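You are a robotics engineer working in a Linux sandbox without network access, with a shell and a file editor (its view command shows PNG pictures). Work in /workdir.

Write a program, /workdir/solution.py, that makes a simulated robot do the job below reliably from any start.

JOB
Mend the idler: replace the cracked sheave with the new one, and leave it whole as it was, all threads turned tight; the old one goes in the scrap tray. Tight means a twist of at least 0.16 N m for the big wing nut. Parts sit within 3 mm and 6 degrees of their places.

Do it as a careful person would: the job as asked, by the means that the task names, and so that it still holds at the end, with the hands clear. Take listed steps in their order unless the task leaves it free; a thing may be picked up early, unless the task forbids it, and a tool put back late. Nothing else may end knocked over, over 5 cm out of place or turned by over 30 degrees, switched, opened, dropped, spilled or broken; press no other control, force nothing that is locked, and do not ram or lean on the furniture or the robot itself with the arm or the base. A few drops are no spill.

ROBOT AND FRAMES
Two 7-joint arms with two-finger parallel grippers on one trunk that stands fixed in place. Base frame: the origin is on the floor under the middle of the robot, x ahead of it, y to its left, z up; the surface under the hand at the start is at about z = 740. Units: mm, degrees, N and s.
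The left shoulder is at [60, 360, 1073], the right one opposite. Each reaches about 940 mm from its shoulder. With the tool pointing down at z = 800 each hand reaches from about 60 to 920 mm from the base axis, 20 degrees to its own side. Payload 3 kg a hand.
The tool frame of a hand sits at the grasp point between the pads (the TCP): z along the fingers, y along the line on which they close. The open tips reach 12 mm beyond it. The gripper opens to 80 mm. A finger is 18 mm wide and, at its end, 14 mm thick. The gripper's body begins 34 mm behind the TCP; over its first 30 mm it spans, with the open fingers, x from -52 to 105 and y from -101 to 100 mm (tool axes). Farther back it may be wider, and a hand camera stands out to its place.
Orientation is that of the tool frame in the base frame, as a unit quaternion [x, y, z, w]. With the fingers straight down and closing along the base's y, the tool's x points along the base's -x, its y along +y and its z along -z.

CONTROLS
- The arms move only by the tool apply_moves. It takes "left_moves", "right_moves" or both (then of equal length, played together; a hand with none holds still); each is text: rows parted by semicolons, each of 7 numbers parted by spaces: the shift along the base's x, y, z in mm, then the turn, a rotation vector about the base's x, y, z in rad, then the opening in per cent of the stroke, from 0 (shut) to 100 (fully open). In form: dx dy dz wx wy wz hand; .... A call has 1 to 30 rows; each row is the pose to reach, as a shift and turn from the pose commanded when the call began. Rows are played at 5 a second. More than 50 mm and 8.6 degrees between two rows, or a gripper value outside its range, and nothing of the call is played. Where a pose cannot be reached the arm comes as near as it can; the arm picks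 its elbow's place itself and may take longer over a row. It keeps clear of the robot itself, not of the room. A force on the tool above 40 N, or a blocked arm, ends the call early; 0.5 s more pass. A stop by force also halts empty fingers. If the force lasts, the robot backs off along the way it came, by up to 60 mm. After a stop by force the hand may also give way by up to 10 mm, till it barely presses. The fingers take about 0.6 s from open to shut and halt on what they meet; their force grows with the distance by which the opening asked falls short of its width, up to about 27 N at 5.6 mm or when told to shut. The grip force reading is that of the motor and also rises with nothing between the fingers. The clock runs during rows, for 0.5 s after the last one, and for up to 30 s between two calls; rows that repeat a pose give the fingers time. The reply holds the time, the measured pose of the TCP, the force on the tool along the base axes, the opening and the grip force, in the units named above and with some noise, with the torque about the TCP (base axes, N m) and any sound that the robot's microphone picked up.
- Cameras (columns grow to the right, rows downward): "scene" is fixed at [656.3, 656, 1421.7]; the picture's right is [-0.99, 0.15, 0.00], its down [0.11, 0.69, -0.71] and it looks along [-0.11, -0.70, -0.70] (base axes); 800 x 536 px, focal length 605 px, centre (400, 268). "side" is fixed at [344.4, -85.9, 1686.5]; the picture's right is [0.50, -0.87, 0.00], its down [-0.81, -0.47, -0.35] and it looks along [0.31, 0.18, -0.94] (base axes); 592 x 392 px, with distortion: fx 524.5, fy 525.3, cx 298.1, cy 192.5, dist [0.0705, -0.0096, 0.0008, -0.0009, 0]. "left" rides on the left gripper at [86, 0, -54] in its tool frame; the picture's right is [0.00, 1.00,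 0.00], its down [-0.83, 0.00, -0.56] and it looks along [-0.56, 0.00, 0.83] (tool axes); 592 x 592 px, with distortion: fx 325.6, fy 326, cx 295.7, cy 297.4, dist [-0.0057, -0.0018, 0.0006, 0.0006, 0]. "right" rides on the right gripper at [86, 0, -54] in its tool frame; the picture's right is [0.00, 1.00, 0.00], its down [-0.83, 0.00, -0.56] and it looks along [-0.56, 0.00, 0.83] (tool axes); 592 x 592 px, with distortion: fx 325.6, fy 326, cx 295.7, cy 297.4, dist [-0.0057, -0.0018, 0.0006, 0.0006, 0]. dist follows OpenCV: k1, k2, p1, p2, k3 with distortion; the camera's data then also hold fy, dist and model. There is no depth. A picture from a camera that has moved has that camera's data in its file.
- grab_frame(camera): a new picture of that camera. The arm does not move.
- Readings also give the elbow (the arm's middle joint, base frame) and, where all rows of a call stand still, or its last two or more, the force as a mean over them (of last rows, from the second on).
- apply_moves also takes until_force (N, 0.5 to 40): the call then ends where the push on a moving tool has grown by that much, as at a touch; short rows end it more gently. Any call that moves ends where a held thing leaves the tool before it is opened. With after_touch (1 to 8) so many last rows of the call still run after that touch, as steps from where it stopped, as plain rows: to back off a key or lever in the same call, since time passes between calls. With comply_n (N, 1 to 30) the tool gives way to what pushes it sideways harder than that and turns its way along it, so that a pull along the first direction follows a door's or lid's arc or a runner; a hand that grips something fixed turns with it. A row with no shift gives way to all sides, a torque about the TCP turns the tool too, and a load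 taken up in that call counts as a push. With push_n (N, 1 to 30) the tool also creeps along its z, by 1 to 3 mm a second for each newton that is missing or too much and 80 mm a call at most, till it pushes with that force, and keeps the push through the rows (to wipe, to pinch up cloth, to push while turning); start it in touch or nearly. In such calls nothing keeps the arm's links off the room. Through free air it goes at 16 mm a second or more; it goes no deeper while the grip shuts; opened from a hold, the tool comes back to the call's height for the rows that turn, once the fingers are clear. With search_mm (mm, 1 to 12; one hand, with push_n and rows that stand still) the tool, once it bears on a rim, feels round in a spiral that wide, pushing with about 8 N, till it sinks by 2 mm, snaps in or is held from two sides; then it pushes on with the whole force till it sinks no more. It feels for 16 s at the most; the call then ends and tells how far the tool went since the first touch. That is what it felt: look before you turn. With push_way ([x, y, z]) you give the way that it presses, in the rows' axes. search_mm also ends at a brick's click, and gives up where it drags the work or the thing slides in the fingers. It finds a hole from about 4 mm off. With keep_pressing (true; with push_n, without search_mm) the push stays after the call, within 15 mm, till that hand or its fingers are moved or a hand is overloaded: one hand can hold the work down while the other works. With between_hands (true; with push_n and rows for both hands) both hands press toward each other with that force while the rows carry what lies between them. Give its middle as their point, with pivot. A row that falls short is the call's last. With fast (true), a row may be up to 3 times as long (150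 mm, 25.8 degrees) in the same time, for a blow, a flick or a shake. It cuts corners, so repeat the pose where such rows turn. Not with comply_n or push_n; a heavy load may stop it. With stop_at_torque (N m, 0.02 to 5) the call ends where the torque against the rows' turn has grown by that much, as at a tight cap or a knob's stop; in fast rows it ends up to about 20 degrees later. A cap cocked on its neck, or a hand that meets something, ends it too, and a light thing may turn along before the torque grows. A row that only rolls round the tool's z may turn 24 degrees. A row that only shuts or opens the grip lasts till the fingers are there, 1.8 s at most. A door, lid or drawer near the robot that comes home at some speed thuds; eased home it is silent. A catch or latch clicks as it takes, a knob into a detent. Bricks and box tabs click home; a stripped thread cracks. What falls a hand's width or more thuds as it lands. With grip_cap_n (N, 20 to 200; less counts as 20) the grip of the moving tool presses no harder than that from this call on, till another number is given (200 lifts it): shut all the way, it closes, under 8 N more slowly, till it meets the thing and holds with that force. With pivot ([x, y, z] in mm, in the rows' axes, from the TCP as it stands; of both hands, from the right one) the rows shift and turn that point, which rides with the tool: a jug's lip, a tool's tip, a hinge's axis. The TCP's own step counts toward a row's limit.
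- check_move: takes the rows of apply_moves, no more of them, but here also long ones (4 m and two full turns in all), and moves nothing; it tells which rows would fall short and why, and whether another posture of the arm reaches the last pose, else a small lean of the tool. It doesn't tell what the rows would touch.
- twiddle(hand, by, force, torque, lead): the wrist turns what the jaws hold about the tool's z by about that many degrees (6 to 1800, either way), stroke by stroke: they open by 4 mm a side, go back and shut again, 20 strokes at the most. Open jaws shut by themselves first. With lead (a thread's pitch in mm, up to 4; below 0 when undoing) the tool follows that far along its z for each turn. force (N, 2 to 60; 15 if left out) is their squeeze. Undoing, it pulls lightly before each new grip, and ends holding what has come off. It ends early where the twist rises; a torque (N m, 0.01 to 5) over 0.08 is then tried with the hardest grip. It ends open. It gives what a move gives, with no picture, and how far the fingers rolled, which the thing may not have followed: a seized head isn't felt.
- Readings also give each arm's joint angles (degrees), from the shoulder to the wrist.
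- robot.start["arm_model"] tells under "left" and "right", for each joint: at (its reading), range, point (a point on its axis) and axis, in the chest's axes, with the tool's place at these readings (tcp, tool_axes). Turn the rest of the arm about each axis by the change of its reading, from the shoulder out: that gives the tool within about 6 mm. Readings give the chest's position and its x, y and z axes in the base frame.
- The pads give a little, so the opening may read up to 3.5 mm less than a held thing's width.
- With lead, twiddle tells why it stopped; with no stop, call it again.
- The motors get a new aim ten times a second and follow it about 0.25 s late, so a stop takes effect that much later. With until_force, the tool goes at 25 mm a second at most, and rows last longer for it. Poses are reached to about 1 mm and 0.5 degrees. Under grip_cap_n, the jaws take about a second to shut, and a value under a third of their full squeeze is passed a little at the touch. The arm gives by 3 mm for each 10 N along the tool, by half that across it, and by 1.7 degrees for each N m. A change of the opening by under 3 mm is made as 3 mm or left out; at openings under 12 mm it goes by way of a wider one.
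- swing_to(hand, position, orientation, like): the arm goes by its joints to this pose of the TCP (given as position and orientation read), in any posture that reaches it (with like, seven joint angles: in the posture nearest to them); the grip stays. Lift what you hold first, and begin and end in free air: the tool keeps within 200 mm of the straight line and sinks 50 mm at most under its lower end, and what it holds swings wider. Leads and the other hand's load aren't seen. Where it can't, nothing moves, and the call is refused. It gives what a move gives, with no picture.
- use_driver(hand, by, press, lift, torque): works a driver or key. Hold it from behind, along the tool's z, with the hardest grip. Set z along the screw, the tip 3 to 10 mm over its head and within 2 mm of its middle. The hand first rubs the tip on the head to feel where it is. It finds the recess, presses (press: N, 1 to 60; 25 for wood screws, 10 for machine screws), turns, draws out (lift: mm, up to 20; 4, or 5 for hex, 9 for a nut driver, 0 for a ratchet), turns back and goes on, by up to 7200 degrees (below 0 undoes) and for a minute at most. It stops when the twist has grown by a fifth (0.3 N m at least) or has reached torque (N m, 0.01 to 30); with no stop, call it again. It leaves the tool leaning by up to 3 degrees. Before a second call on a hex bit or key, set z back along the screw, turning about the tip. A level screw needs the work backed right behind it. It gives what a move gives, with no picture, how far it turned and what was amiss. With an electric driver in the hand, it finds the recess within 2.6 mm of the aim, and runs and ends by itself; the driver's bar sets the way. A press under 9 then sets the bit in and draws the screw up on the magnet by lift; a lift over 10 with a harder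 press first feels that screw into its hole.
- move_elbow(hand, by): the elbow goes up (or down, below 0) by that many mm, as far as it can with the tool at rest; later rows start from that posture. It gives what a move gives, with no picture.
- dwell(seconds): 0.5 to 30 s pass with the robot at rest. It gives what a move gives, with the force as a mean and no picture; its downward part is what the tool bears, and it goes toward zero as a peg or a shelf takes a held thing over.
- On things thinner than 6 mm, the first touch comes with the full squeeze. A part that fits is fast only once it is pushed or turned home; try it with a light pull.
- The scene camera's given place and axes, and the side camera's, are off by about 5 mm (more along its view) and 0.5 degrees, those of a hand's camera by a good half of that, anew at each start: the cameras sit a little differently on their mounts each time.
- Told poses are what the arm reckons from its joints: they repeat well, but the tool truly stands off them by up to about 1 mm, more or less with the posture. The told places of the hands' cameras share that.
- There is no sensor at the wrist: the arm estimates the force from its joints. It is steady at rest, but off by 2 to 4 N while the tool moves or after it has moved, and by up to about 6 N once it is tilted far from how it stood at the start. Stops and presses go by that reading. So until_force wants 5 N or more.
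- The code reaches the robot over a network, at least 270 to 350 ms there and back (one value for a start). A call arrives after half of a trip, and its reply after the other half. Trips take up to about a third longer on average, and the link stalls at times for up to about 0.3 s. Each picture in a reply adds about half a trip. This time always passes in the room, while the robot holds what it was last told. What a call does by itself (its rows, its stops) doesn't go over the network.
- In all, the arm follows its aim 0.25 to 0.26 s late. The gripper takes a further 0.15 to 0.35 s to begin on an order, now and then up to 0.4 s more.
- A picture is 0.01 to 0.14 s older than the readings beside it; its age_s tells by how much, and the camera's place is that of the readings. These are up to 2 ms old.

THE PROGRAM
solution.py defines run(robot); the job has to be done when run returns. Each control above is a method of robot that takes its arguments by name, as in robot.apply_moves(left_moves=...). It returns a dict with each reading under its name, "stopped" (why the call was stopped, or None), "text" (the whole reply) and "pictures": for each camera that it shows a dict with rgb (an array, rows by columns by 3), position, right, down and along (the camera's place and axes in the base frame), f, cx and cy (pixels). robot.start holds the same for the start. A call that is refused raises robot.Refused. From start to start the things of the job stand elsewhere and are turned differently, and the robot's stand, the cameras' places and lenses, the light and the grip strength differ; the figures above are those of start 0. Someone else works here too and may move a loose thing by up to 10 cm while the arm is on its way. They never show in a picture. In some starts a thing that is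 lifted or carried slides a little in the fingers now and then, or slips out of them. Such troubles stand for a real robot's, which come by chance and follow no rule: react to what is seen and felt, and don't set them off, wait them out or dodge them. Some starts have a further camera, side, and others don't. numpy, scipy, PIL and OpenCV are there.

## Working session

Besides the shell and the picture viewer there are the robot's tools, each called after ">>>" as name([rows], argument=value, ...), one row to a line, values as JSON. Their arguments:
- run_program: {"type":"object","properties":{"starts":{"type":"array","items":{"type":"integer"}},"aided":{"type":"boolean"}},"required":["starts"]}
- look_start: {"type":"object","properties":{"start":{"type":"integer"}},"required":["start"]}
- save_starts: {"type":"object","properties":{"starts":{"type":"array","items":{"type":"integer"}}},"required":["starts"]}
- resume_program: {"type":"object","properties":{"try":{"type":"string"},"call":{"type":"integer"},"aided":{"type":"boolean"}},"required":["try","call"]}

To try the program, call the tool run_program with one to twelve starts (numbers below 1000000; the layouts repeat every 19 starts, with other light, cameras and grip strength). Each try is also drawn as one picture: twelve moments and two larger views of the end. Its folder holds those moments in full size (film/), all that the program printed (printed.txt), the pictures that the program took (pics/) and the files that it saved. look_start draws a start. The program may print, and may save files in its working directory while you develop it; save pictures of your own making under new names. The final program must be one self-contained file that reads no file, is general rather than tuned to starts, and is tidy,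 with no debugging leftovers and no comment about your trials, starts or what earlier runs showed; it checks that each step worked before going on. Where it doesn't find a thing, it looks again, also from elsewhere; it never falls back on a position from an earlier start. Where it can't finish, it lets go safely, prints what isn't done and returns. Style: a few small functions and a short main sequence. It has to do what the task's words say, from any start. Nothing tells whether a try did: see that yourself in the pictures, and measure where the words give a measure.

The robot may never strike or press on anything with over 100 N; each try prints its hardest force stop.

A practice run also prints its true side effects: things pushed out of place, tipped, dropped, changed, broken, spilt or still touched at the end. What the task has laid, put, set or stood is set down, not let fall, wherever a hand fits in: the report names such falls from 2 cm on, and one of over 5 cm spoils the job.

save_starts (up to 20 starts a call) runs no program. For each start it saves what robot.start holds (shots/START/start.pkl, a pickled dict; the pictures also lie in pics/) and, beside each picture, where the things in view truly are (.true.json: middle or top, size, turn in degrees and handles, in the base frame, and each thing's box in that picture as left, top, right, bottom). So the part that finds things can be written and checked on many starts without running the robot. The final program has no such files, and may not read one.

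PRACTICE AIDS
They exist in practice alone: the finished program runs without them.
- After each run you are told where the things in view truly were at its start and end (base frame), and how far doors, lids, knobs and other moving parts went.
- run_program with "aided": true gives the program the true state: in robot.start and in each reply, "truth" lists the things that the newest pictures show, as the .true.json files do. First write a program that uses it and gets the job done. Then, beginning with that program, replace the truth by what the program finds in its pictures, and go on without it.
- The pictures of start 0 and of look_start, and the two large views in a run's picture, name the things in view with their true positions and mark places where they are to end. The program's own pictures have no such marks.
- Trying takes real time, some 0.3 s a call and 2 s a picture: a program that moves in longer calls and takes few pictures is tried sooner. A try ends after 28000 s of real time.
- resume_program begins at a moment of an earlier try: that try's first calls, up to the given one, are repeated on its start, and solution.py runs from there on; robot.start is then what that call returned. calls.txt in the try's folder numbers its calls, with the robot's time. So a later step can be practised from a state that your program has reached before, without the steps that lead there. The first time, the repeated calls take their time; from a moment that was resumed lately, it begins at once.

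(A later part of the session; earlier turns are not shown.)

View /workdir/v/scene.png

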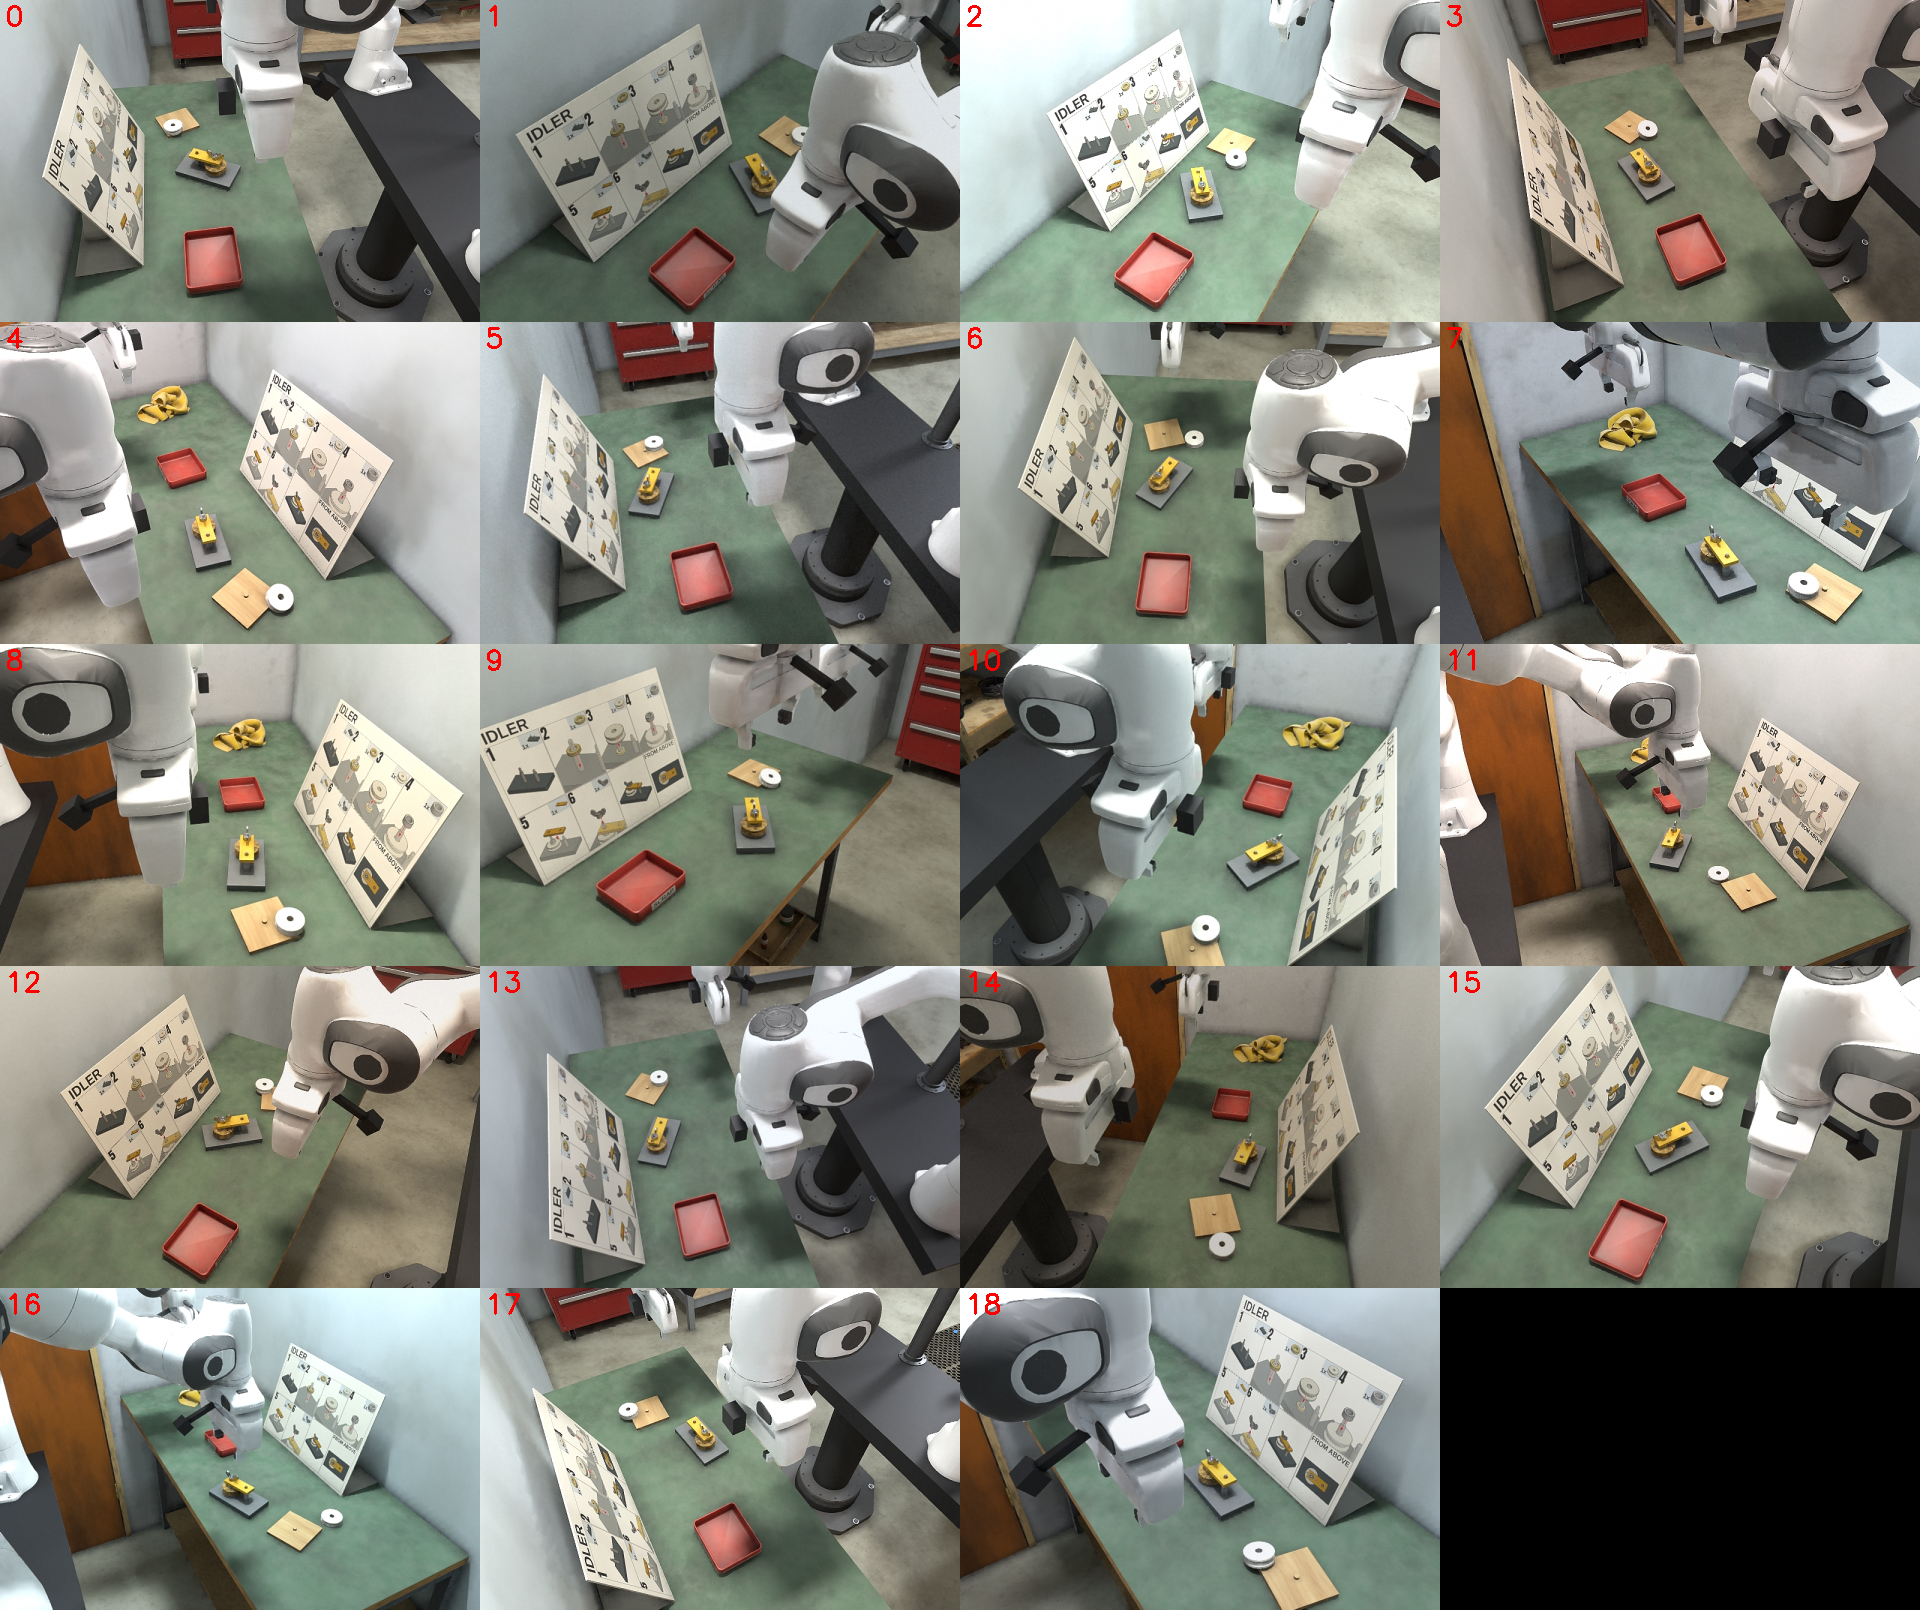

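View /workdir/v/right.png

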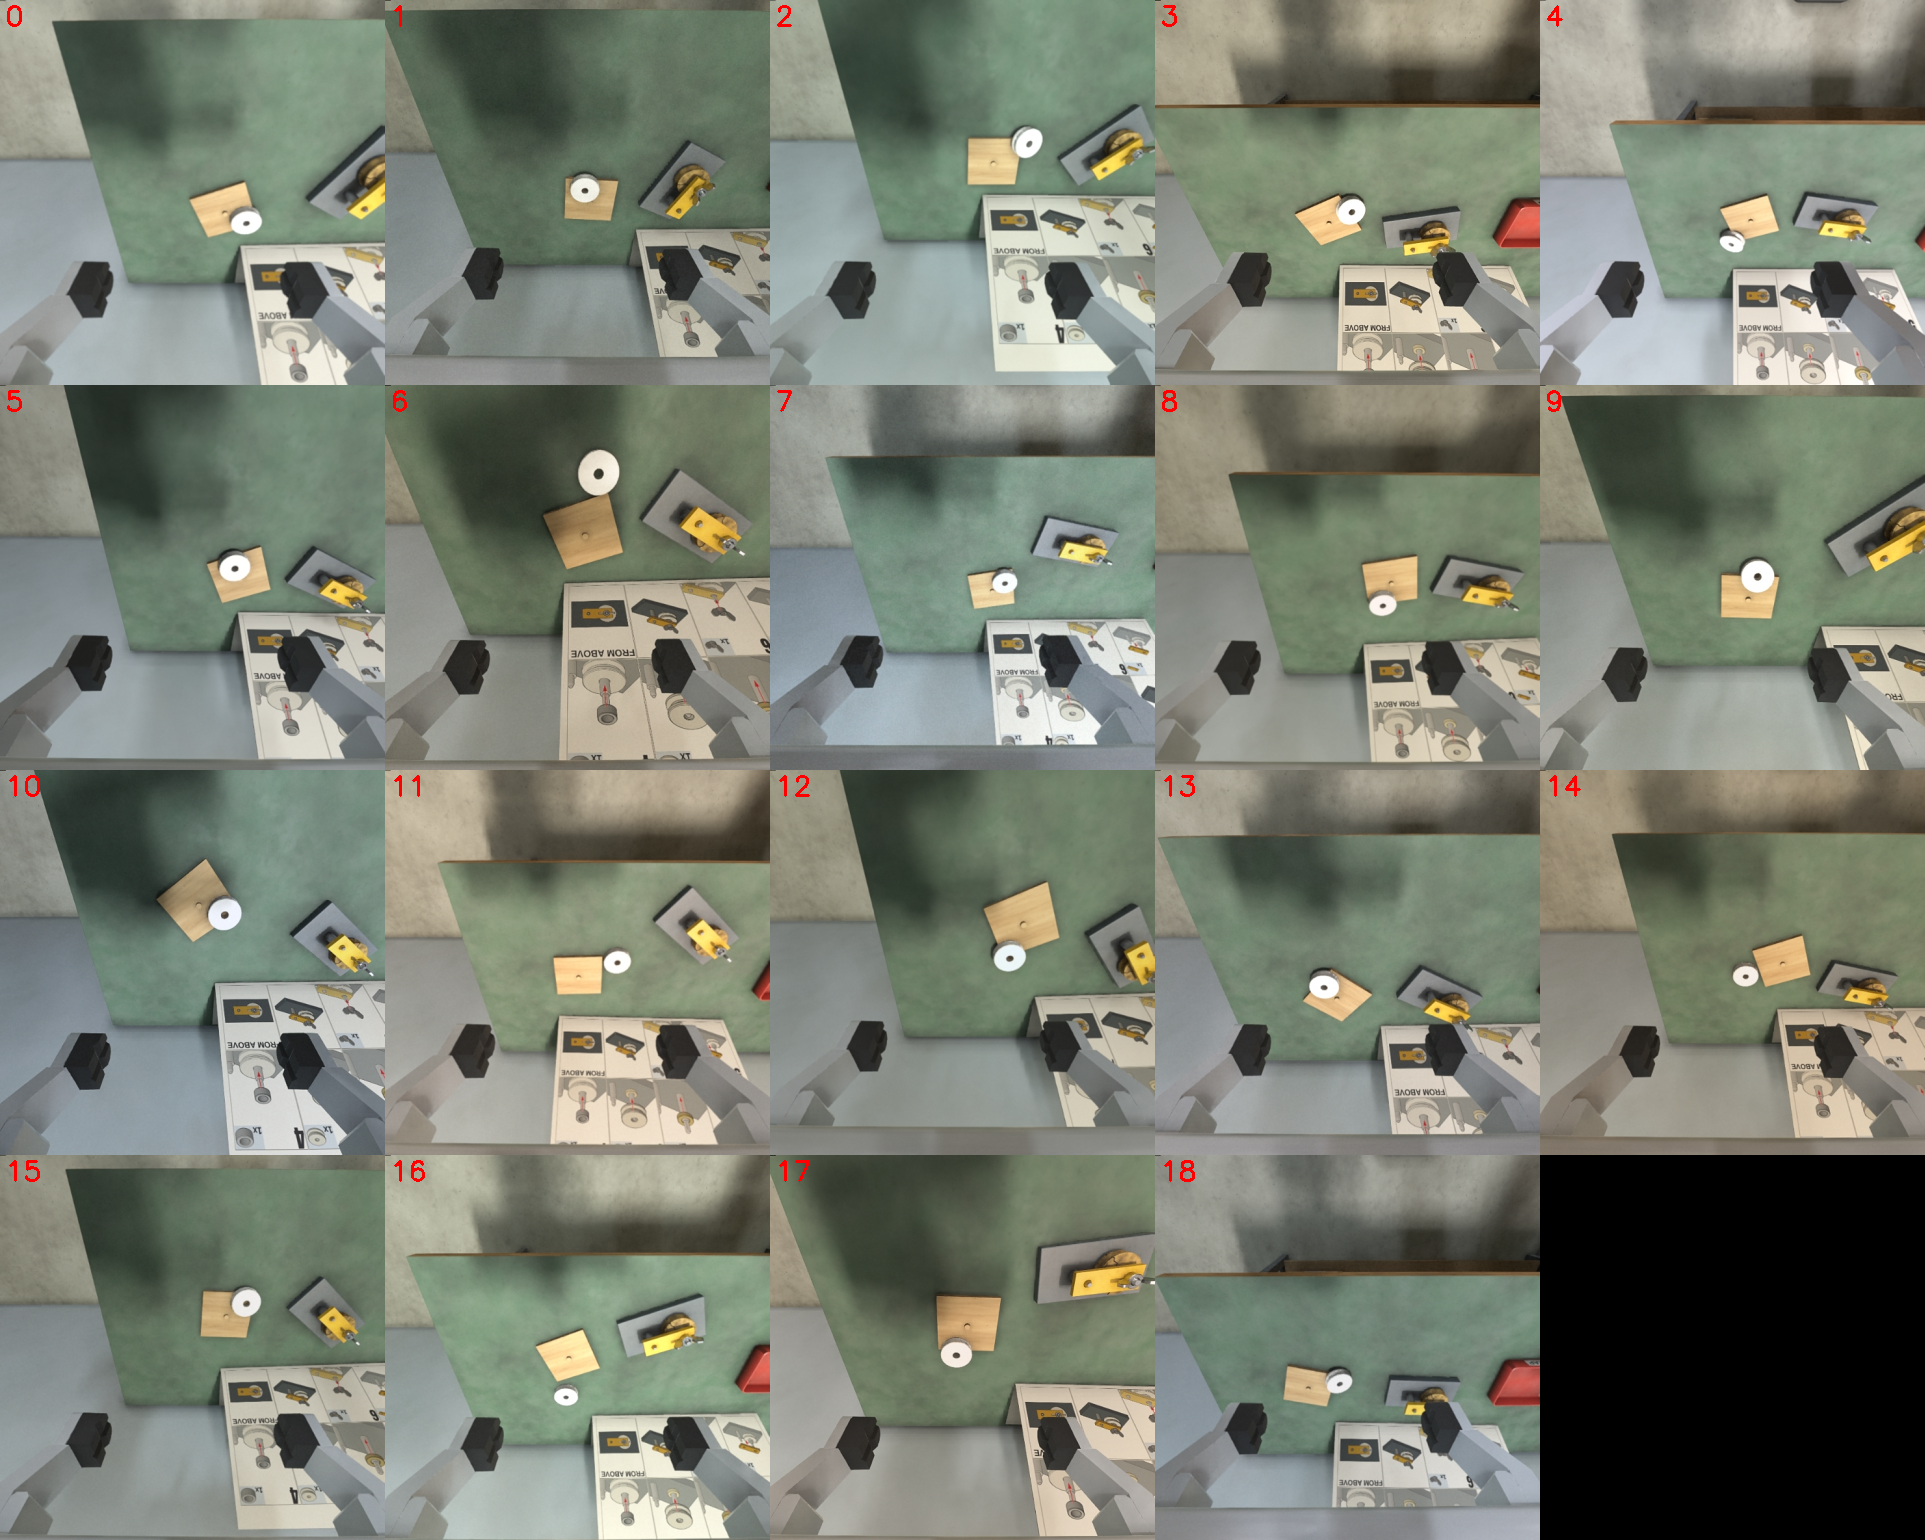

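```bash
cd /workdir; cat > solution.py <<'EOF'
import numpy as np, cv2, pickle
from scipy.spatial.transform import Rotation as Rot

def tool(yaw, pitch=0):
    return Rot.from_euler('z', yaw, degrees=True)*Rot.from_euler('y', pitch, degrees=True)*Rot.from_quat([0,1,0,0])

class Arm:
    def __init__(s, robot, name):
        s.r=robot; s.n=name; s.p=np.array(robot.start[name+'_position']); s.R=Rot.from_quat(robot.start[name+'_orientation']); s.g=100
    def go(s,p,R=None,g=None,**kw):
        p=np.array(p,float); R=R if R is not None else s.R; g=s.g if g is None else g
        d=p-s.p; w=(R*s.R.inv()).as_rotvec()
        n=int(max(1,np.ceil(np.linalg.norm(d)/35),np.ceil(np.degrees(np.linalg.norm(w))/8)))
        rows=[' '.join('%.4f'%v for v in [*(d*k/n),*(w*k/n),g]) for k in range(1,n+1)]
        o=s.r.apply_moves(**{s.n+'_moves':';'.join(rows)},**kw)
        s.p=p; s.R=R; s.g=g
        print(o['text'], list(o.get('pictures',{})))
        return o

def run(robot):
    T={t['name']:t for t in robot.start['truth']}
    c=np.array(T['big wing nut']['centre'])
    a=Arm(robot,'right')
    a.go([c[0]-60,c[1]-30,960],tool(0,-50))
    robot.grab_frame(camera='right')
    for yaw,pitch,dz in [(0,0,60),(0,0,25),(60,0,25),(-30,0,25),(-30,-35,30),(60,-35,30)]:
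        a.go([c[0],c[1],c[2]+60],tool(yaw,0))
        a.go([c[0],c[1],c[2]+dz],tool(yaw,pitch))
        o=robot.grab_frame(camera='right')
    print(o['text'], o.keys())
EOF
python3 -c "
import cv2
im=cv2.imread('shots/9/pics/000_scene.png')[30:410,0:370]
cv2.imwrite('v/a.png',cv2.resize(im,None,fx=3,fy=3,interpolation=cv2.INTER_CUBIC))"
```

```text
(no output)
```

View /workdir/v/a.png

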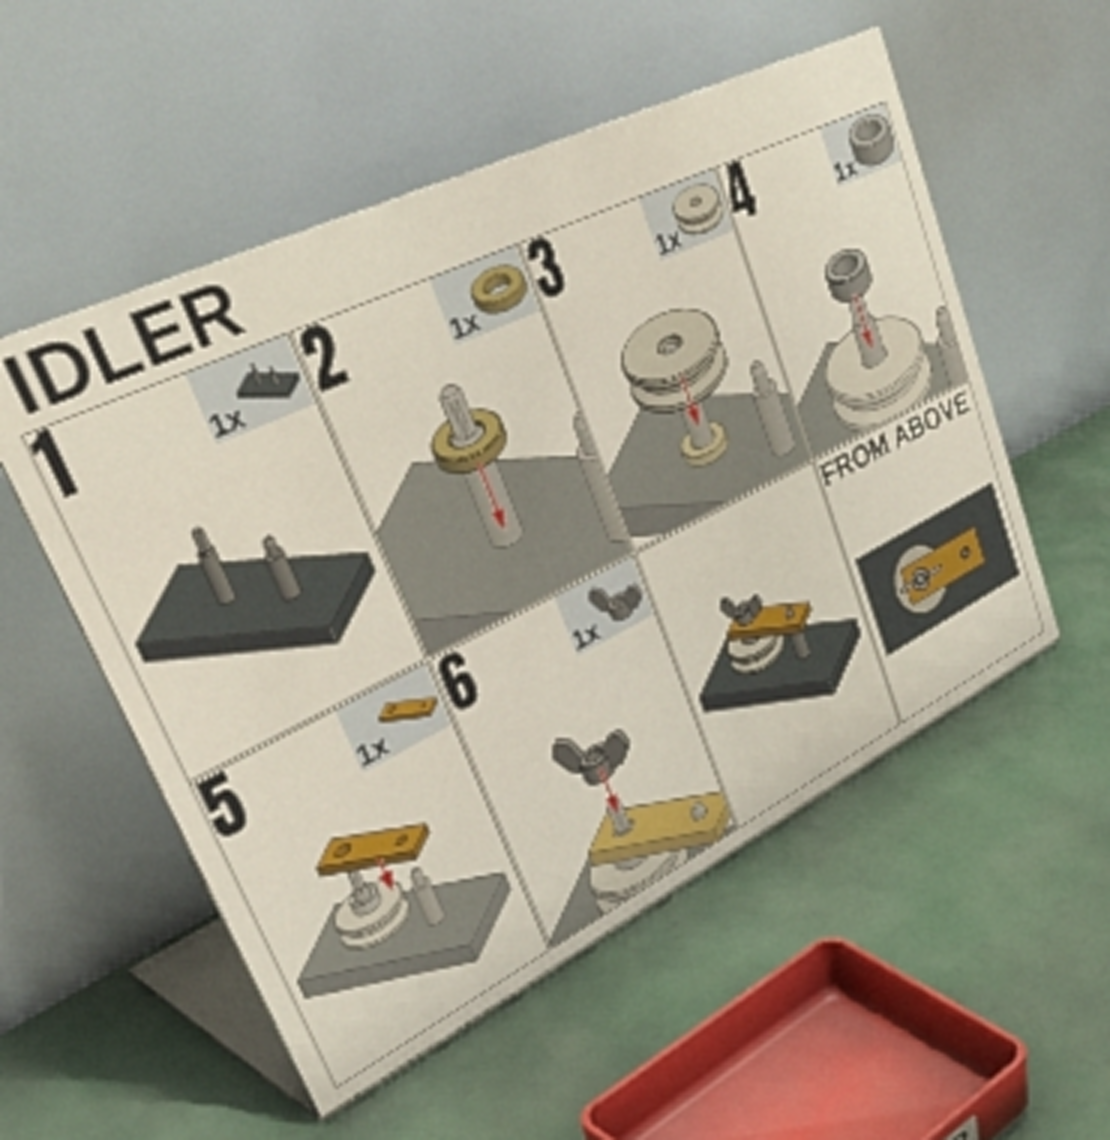

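>>> run_program(starts=[0], aided=true)

```text
start 0: the program ran to its end; ended at 28 s after 20 calls; force stops 0; side effects: none; picture: runs/002_start0/film.png
truly, at the start (base frame, mm): idler foot middle [635.0, -3.0, 778.0], turned -30.0 degrees; sheave middle [719.0, -180.0, 759.0], turned 37.0 degrees; idler spacer middle [616.0, 8.0, 787.0], turned -30.0 degrees; yellow cable guard middle [637.0, -5.0, 796.0], turned -30.0 degrees; big wing nut middle [616.0, 8.0, 811.0], turned -30.0 degrees; cracked sheave middle [616.0, 8.0, 773.0], turned -30.0 degrees; scrap tray top [650.0, 255.0, 744.0], turned -90.0 degrees; sheave board middle [708.0, -218.0, 748.0], turned -69.0 degrees; scrap tray middle [650.0, 255.0, 755.0], turned -90.0 degrees; idler leaflet middle [865.0, 36.0, 885.0], turned -88.0 degrees
truly, at the end (base frame, mm): idler foot middle [635.0, -3.0, 778.0], turned -30.0 degrees; sheave middle [719.0, -180.0, 759.0], turned 37.0 degrees; idler spacer middle [616.0, 8.0, 787.0], turned -30.0 degrees; yellow cable guard middle [637.0, -5.0, 796.0], turned -30.0 degrees; big wing nut middle [616.0, 8.0, 811.0], turned -30.0 degrees; cracked sheave middle [616.0, 8.0, 773.0], turned -30.0 degrees; scrap tray top [650.0, 255.0, 744.0], turned -90.0 degrees; idler leaflet middle [865.0, 36.0, 885.0], turned -88.0 degrees; sheave board middle [708.0, -218.0, 748.0], turned -69.0 degrees; scrap tray middle [650.0, 255.0, 755.0], turned -90.0 degrees
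0.0001], [0.0, 1.0, -0.0001], [0.0001, 0.0001, 1.0]] []
time_s: 22.3
left_position: [571.0, 254.6, 1086.7]
left_orientation: [0.0, 1.0, 0.0, -0.001]
left_contact_force: [-0.7, 0.2, -0.1]
left_moment: [-0.05, -0.16, -0.25]
left_gripper_width: 79.9
left_finger_force: 0.0
left_joint angles: [7.2, -5.1, 4.3, 122.1, 0.4, 63.0, 11.4]
left_elbow: [113.0, 347.2, 1395.1]
right_position: [616.8, 7.3, 841.2]
right_orientation: [0.247, 0.922, -0.078, 0.289]
right_contact_force: [-3.4, 0.2, 1.6]
right_moment: [0.01, -0.13, 0.06]
right_gripper_width: 79.9
right_finger_force: 0.1
right_joint angles: [-83.8, -67.5, 117.2, 107.0, 41.3, 31.8, 52.9]
right_elbow: [100.1, -47.0, 1159.0]
right joints allow a turn about the tool's z of: [80.0, -310.0]
chest position: [-0.1, 0.1, 1072.9]
chest axes: [[1.0, 0.0, 0.0], [0.0, 1.0, 0.0], [0.0, 0.0, 1.0]] []
time_s: 26.0
left_position: [571.1, 254.6, 1086.9]
left_orientation: [0.0, 1.0, 0.0, 0.0]
left_contact_force: [-0.3, -0.2, -1.0]
left_moment: [-0.1, -0.18, -0.24]
left_gripper_width: 79.9
left_finger_force: 0.0
left_joint angles: [7.2, -5.1, 4.3, 122.1, 0.4, 63.0, 11.4]
left_elbow: [113.0, 347.2, 1395.1]
right_position: [615.9, 7.5, 871.2]
right_orientation: [-0.501, 0.866, 0.002, 0.0]
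right_contact_force: [-1.5, 1.1, -0.4]
right_moment: [-0.11, -0.08, -0.1]
right_gripper_width: 79.9
right_finger_force: 0.1
right_joint angles: [-114.4, -41.4, 142.8, 98.6, 31.4, 50.8, -45.3]
right_elbow: [211.9, -146.0, 1267.0]
right joints allow a turn about the tool's z of: [180.0, -170.0]
chest position: [-0.1, -0.0, 1072.9]
chest axes: [[1.0, 0.0, 0.0], [0.0, 1.0, 0.0001], [0.0, -0.0001, 1.0]] []
time_s: 27.9
left_position: [570.9, 254.6, 1086.9]
left_orientation: [0.0, 1.0, 0.0, 0.0]
left_contact_force: [-0.2, -0.1, -0.7]
left_moment: [-0.06, -0.18, -0.25]
left_gripper_width: 79.9
left_finger_force: 0.0
left_joint angles: [7.2, -5.1, 4.3, 122.1, 0.4, 63.0, 11.4]
left_elbow: [113.0, 347.2, 1395.1]
right_position: [616.2, 7.6, 841.4]
right_orientation: [-0.478, 0.825, 0.151, 0.261]
right_contact_force: [-2.1, 0.1, 1.8]
right_moment: [-0.18, -0.04, -0.1]
right_gripper_width: 79.9
right_finger_force: 0.0
right_joint angles: [-116.0, -39.1, 148.6, 110.4, 94.6, 28.0, -101.3]
right_elbow: [209.9, -151.0, 1273.8]
right joints allow a turn about the tool's z of: [220.0, -110.0]
chest position: [-0.2, 0.1, 1072.9]
chest axes: [[1.0, 0.0, 0.0001], [0.0, 1.0, 0.0], [-0.0001, 0.0, 1.0]] []
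taken dict_keys(['stopped', 'text', 'taken', 'truth', 'pictures'])
```

```bash
cd /workdir; ls runs/002_start0 runs/002_start0/*/; cat runs/002_start0/calls.txt | cut -c1-200; head -30 runs/002_start0/printed.txt; cat > sheet.py <<'EOF'
import cv2,numpy as np,sys,os
def sheet(files,name,cols=3,sc=1.0,crop=None):
    ims=[]
    for f in files:
        im=cv2.imread(f) if isinstance(f,str) else f
        if crop: im=im[crop[1]:crop[3],crop[0]:crop[2]]
        im=cv2.resize(im,None,fx=sc,fy=sc,interpolation=cv2.INTER_AREA if sc<1 else cv2.INTER_CUBIC)
        if isinstance(f,str): cv2.putText(im,os.path.basename(f)[:-4],(5,20),0,0.6,(0,0,255),2)
        ims.append(im)
    H=max(i.shape[0] for i in ims);W=max(i.shape[1] for i in ims)
    ims=[np.pad(i,((0,H-i.shape[0]),(0,W-i.shape[1]),(0,0))) for i in ims]
    while len(ims)%cols: ims.append(np.zeros_like(ims[0]))
    cv2.imwrite(name,np.vstack([np.hstack(ims[i:i+cols]) for i in range(0,len(ims),cols)]))
if __name__=='__main__':
    crop=None; a=sys.argv[1:]
    if ',' in a[0]: crop=[int(x) for x in a.pop(0).split(',')]
    sheet(a[2:],'v/a.png',int(a[0]),float(a[1]),crop)
EOF
python3 sheet.py 3 1 $(ls runs/002_start0/pics/*right.png | tail -6)
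```

```text
runs/002_start0:
calls.txt
film
film.png
pics
printed.txt
solution.py

runs/002_start0/film/:
00_0s.png
01_0s.png
02_6s.png
03_6s.png
04_13s.png
05_13s.png
06_19s.png
07_19s.png
08_26s.png
09_26s.png
10_28s.png
11_28s.png

runs/002_start0/pics/:
000_left.json
000_left.png
000_right.json
000_right.png
000_scene.json
000_scene.png
000_side.json
000_side.png
002_right.json
002_right.png
006_right.json
006_right.png
009_right.json
009_right.png
013_right.json
013_right.png
017_right.json
017_right.png
020_right.json
020_right.png
024_right.json
024_right.png
1 3.6 s apply_moves
2 3.9 s grab_frame
3 6.5 s apply_moves
4 7.5 s apply_moves
5 7.8 s grab_frame
6 9.0 s apply_moves
7 10.2 s apply_moves
8 10.5 s grab_frame
9 13.1 s apply_moves
10 14.2 s apply_moves
11 14.5 s grab_frame
12 17.9 s apply_moves
13 18.9 s apply_moves
14 19.3 s grab_frame
15 20.5 s apply_moves
16 22.3 s apply_moves
17 22.6 s grab_frame
18 26.0 s apply_moves
19 27.9 s apply_moves
20 28.2 s grab_frame
time_s: 3.6
left_position: [571.1, 254.3, 1086.9]
left_orientation: [0.0, 1.0, 0.0, 0.0]
left_contact_force: [-1.4, -1.3, -0.6]
left_moment: [-0.02, -0.18, -0.02]
left_gripper_width: 79.9
left_finger_force: 0.0
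left_joint angles: [7.2, -5.1, 4.3, 122.1, 0.4, 63.0, 11.4]
left_elbow: [113.0, 347.2, 1395.1]
right_position: [555.5, -22.2, 959.6]
right_orientation: [-0.001, 0.907, -0.001, 0.422]
right_contact_force: [-4.2, 0.6, 1.7]
right_moment: [-0.08, -0.19, -0.19]
right_gripper_width: 79.9
right_finger_force: 0.1
right_joint angles: [-69.6, -41.3, 107.4, 139.0, -0.1, -7.6, 55.5]
right_elbow: [54.0, -120.0, 1294.0]
right joints allow a turn about the tool's z of: [130.0, -330.0]
chest position: [-0.1, -0.0, 1072.9]
chest axes: [[1.0, 0.0, 0.0], [0.0, 1.0, 0.0], [0.0, 0.0, 1.0]] []
time_s: 6.5
left_position: [571.1, 254.7, 1086.8]
left_orientation: [0.0, 1.0, 0.0, 0.0]
left_contact_force: [-1.2, 0.1, -0.3]
left_moment: [-0.12, -0.27, -0.09]
left_gripper_width: 79.9
left_finger_force: 0.0
left_joint angles: [7.2, -5.1, 4.3, 122.1, 0.4, 63.0, 11.4]
left_elbow: [113.0, 347.2, 1395.1]
right_position: [615.6, 8.0, 871.3]
```

View /workdir/v/a.png

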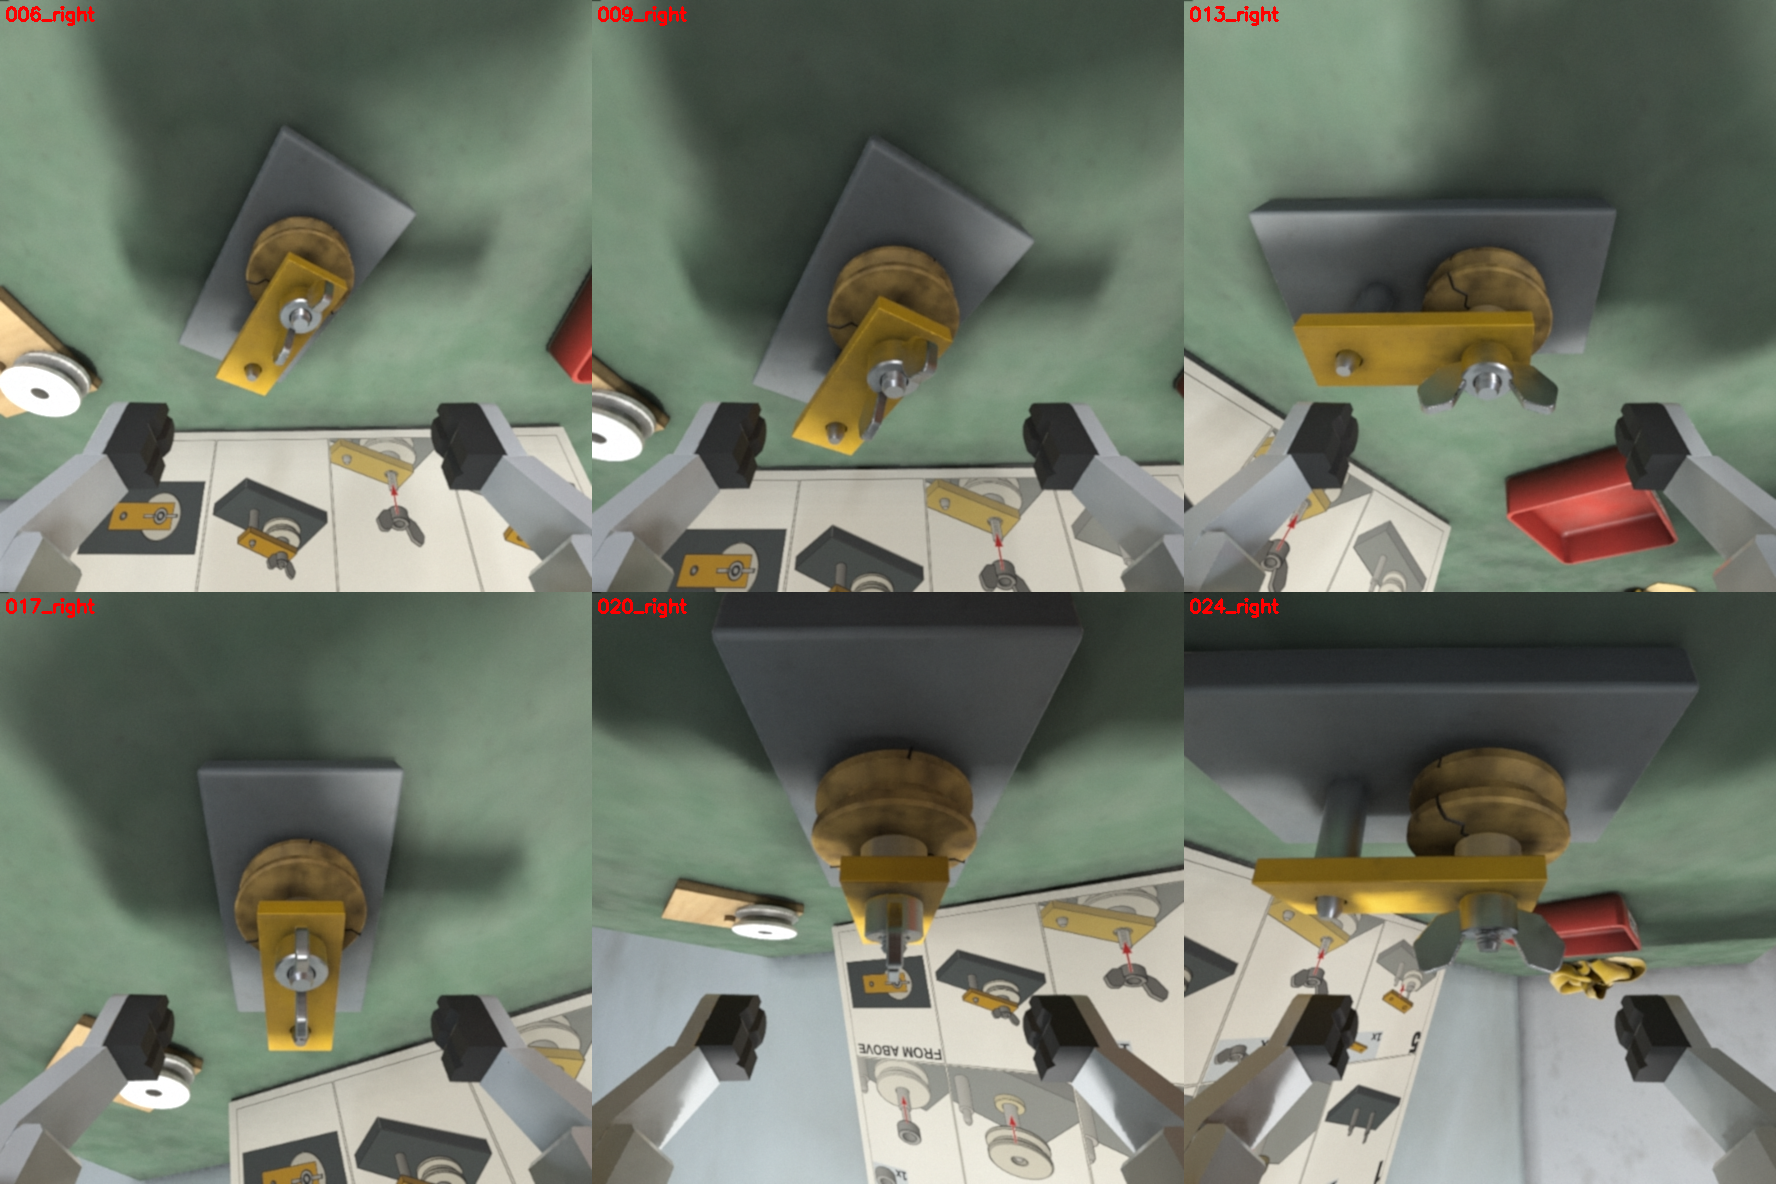

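```bash
cd /workdir; P=runs/002_start0/pics; python3 sheet.py 50,150,410,470 2 2.6 $P/013_right.png $P/017_right.png $P/020_right.png $P/024_right.png
```

```text
(no output)
```

View /workdir/v/a.png

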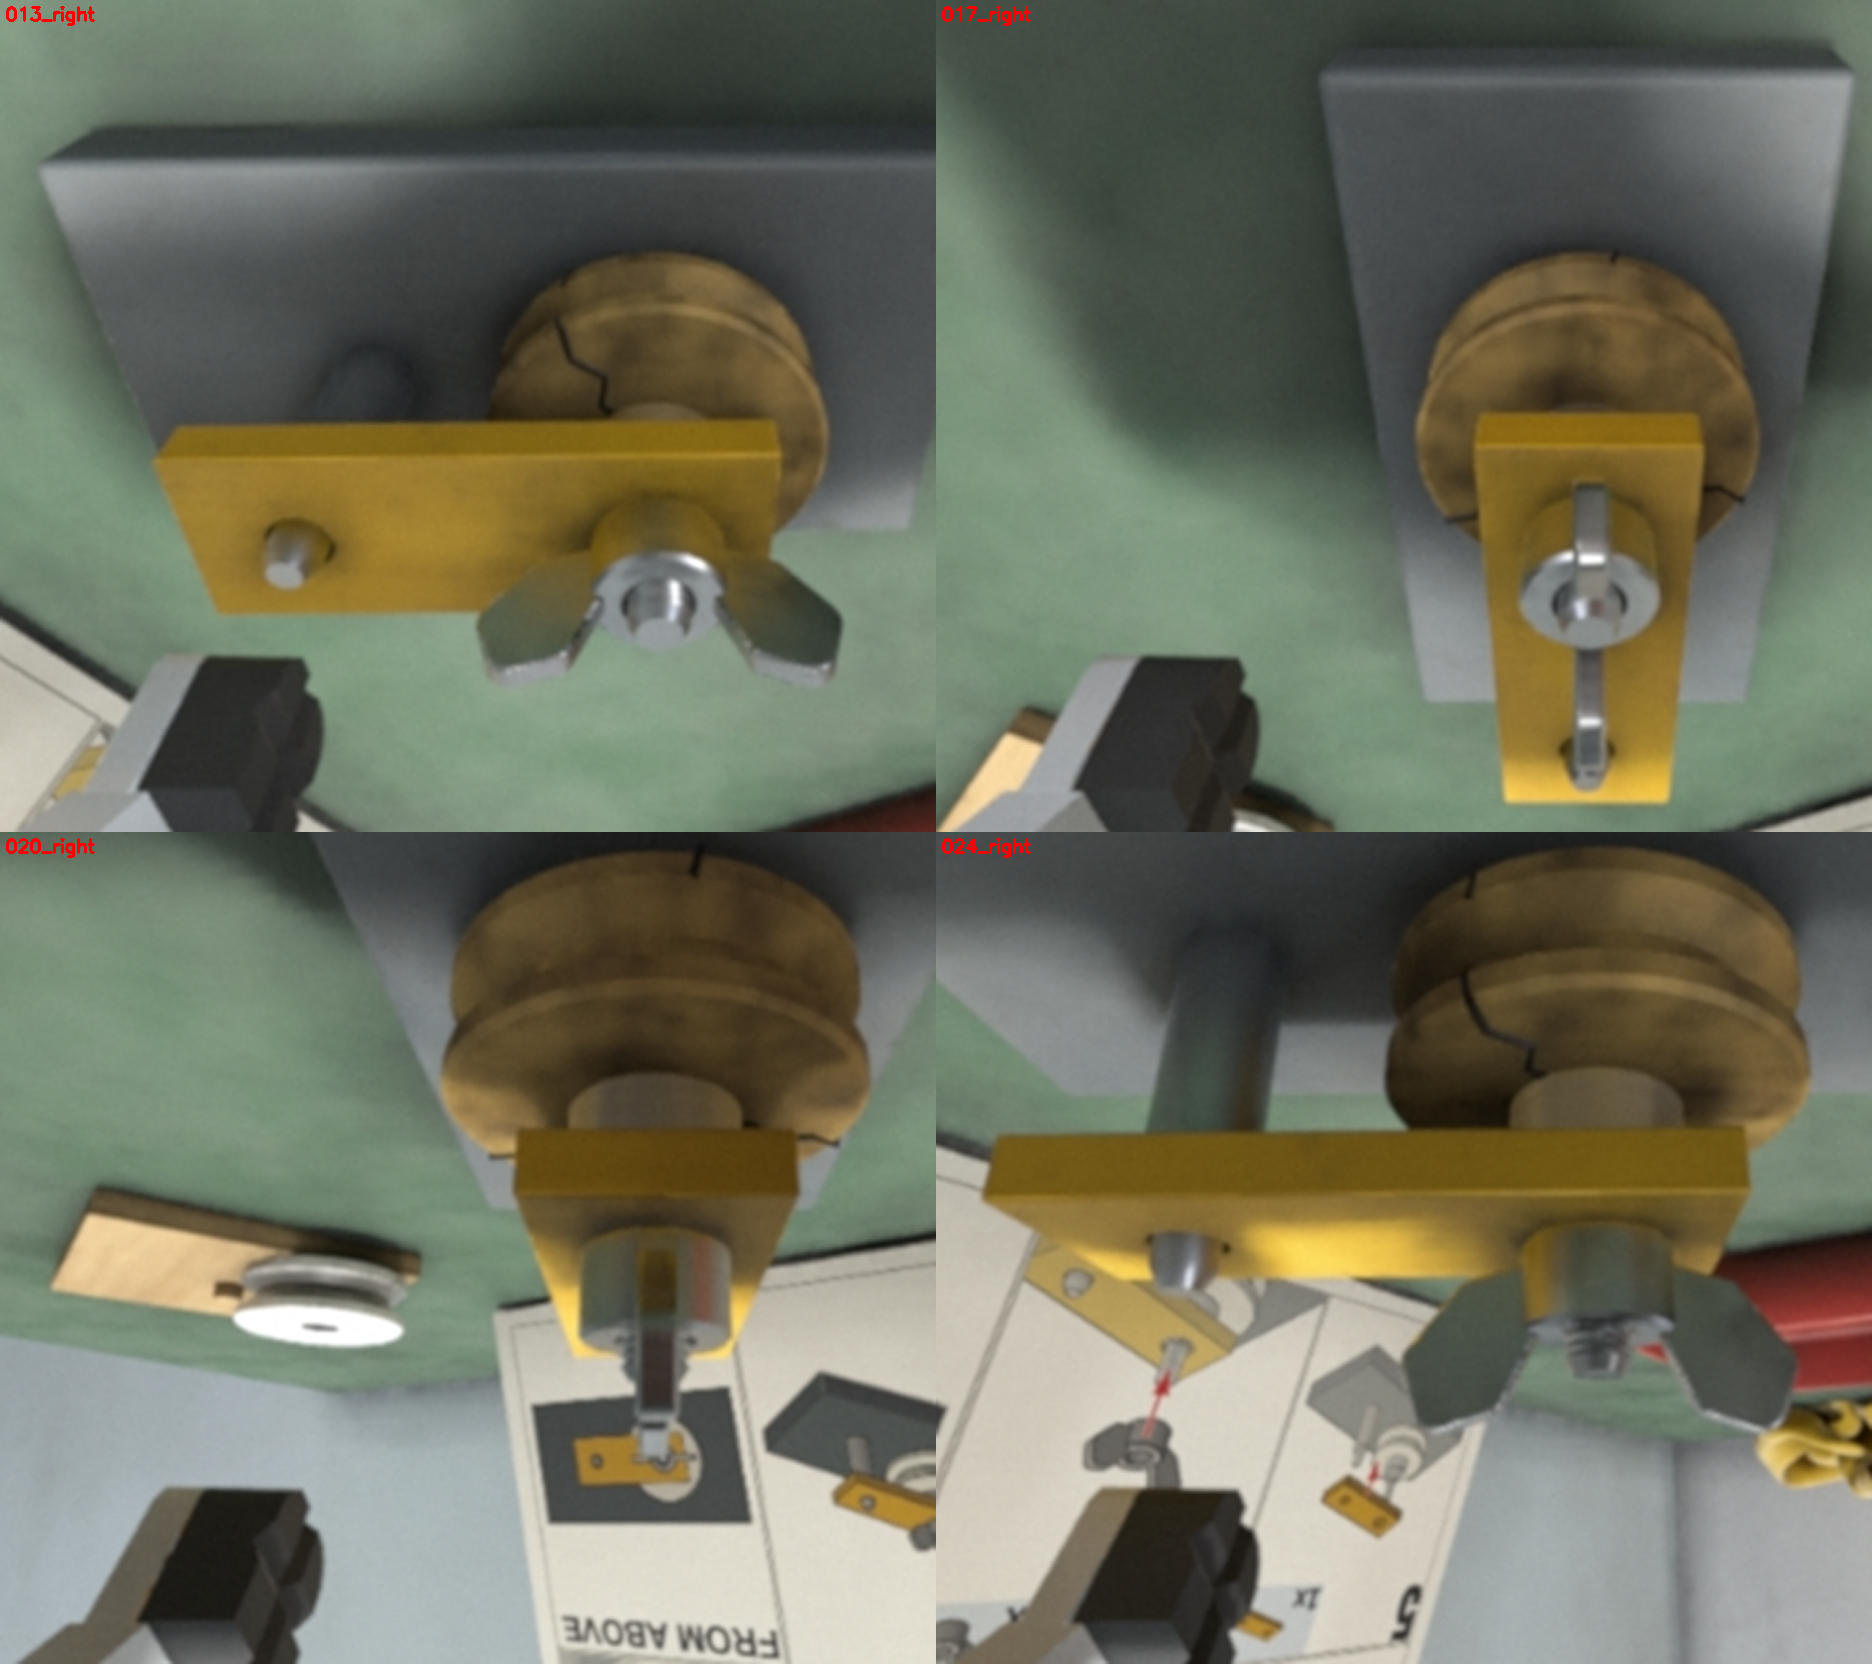

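```bash
cd /workdir; cat > base.py <<'EOF'
import numpy as np, cv2, pickle
from scipy.spatial.transform import Rotation as Rot
np.set_printoptions(precision=2,suppress=True,linewidth=200)
def tool(yaw, pitch=0):
    return Rot.from_euler('z', yaw, degrees=True)*Rot.from_euler('y', pitch, degrees=True)*Rot.from_quat([0,1,0,0])
def yaw_of(R):
    y=R.as_matrix()[:,1]; return np.degrees(np.arctan2(-y[0],y[1]))
class Arm:
    def __init__(s, robot, name):
        s.r=robot; s.n=name; s.read(robot.start); s.p=s.mp.copy(); s.R=s.mR; s.g=100 if s.w>70 else 0
    def read(s,o):
        n=s.n; s.o=o
        s.mp=np.array(o[n+'_position']); s.mR=Rot.from_quat(o[n+'_orientation']); s.w=o[n+'_gripper_width']; s.F=np.array(o[n+'_contact_force']); s.M=np.array(o[n+'_moment'])
    def show(s,tag=''):
        o=s.o
        extra=[l for l in o['text'].split('\n') if not l.startswith(('left_','right_','chest','time_s'))]
        print(tag,'t',o['time_s'],s.mp,'yaw %.1f'%yaw_of(s.mR),'w',s.w,'gf',o[s.n+'_finger_force'],'F',s.F,'M',s.M,'J',o[s.n+'_joint angles'],extra)
    def go(s,p=None,R=None,g=None,turn=None,step=35,astep=8,hold=0,tag='',**kw):
        p=s.p if p is None else np.array(p,float); R=R if R is not None else s.R; g=s.g if g is None else g
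        d=p-s.p; w=(R*s.R.inv()).as_rotvec()
        if turn is not None: w=np.array([0,0,np.radians(turn)]); R=Rot.from_rotvec(w)*s.R
        n=int(max(1,np.ceil(np.linalg.norm(d)/step),np.ceil(np.degrees(np.linalg.norm(w))/astep)))
        rows=[' '.join('%.4f'%v for v in [*(d*k/n),*(w*k/n),g]) for k in list(range(1,n+1))+[n]*hold]
        o=s.r.apply_moves(**{s.n+'_moves':';'.join(rows)},**kw)
        s.p=p; s.R=R; s.g=g; s.read(o)
        if o['stopped'] or 'push_n' in kw or 'comply_n' in kw: s.p=s.mp.copy(); s.R=s.mR
        s.show(tag)
        return o
    def look(s):
        o=s.r.grab_frame(camera=s.n)
        s.T={t['name']:t for t in o.get('truth',[])}
        return o
def tr(a,*names):
    for n in names:
        t=a.T.get(n); print('   truth',n,t and (t['centre'],t['yaw'],t['tilt'],t['foot_top_z']))
EOF
cat > solution.py <<'EOF'
exec(open('/workdir/base.py').read())
def run(robot):
    T={t['name']:t for t in robot.start['truth']}
    c=np.array(T['big wing nut']['centre']); yaw=T['big wing nut']['yaw']
    a=Arm(robot,'right')
    o=robot.check_move(right_moves='100 0 0 0 0 0 100; 500 0 0 0 0 0 100'); print(o)
    a.go([c[0],c[1],880],tool(yaw),g=70)
    a.go([c[0],c[1],814.5],hold=2)
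    a.look()
    a.go(g=0,hold=2)
    a.look()
    for k in range(6):
        a.go(turn=5,hold=2,tag='turn')
    a.go(turn=90,astep=20,hold=2,tag='turn')
    a.look(); tr(a,'big wing nut','idler foot')
    for k in range(6):
        a.go(g=70)
        a.go(turn=-180,astep=22.5)
        a.go(g=0,hold=1)
        a.go(a.p+[0,0,0.6],turn=180,astep=22.5,hold=2,tag='stroke')
        a.look(); tr(a,'big wing nut','idler foot')
EOF
```

```text
(no output)
```

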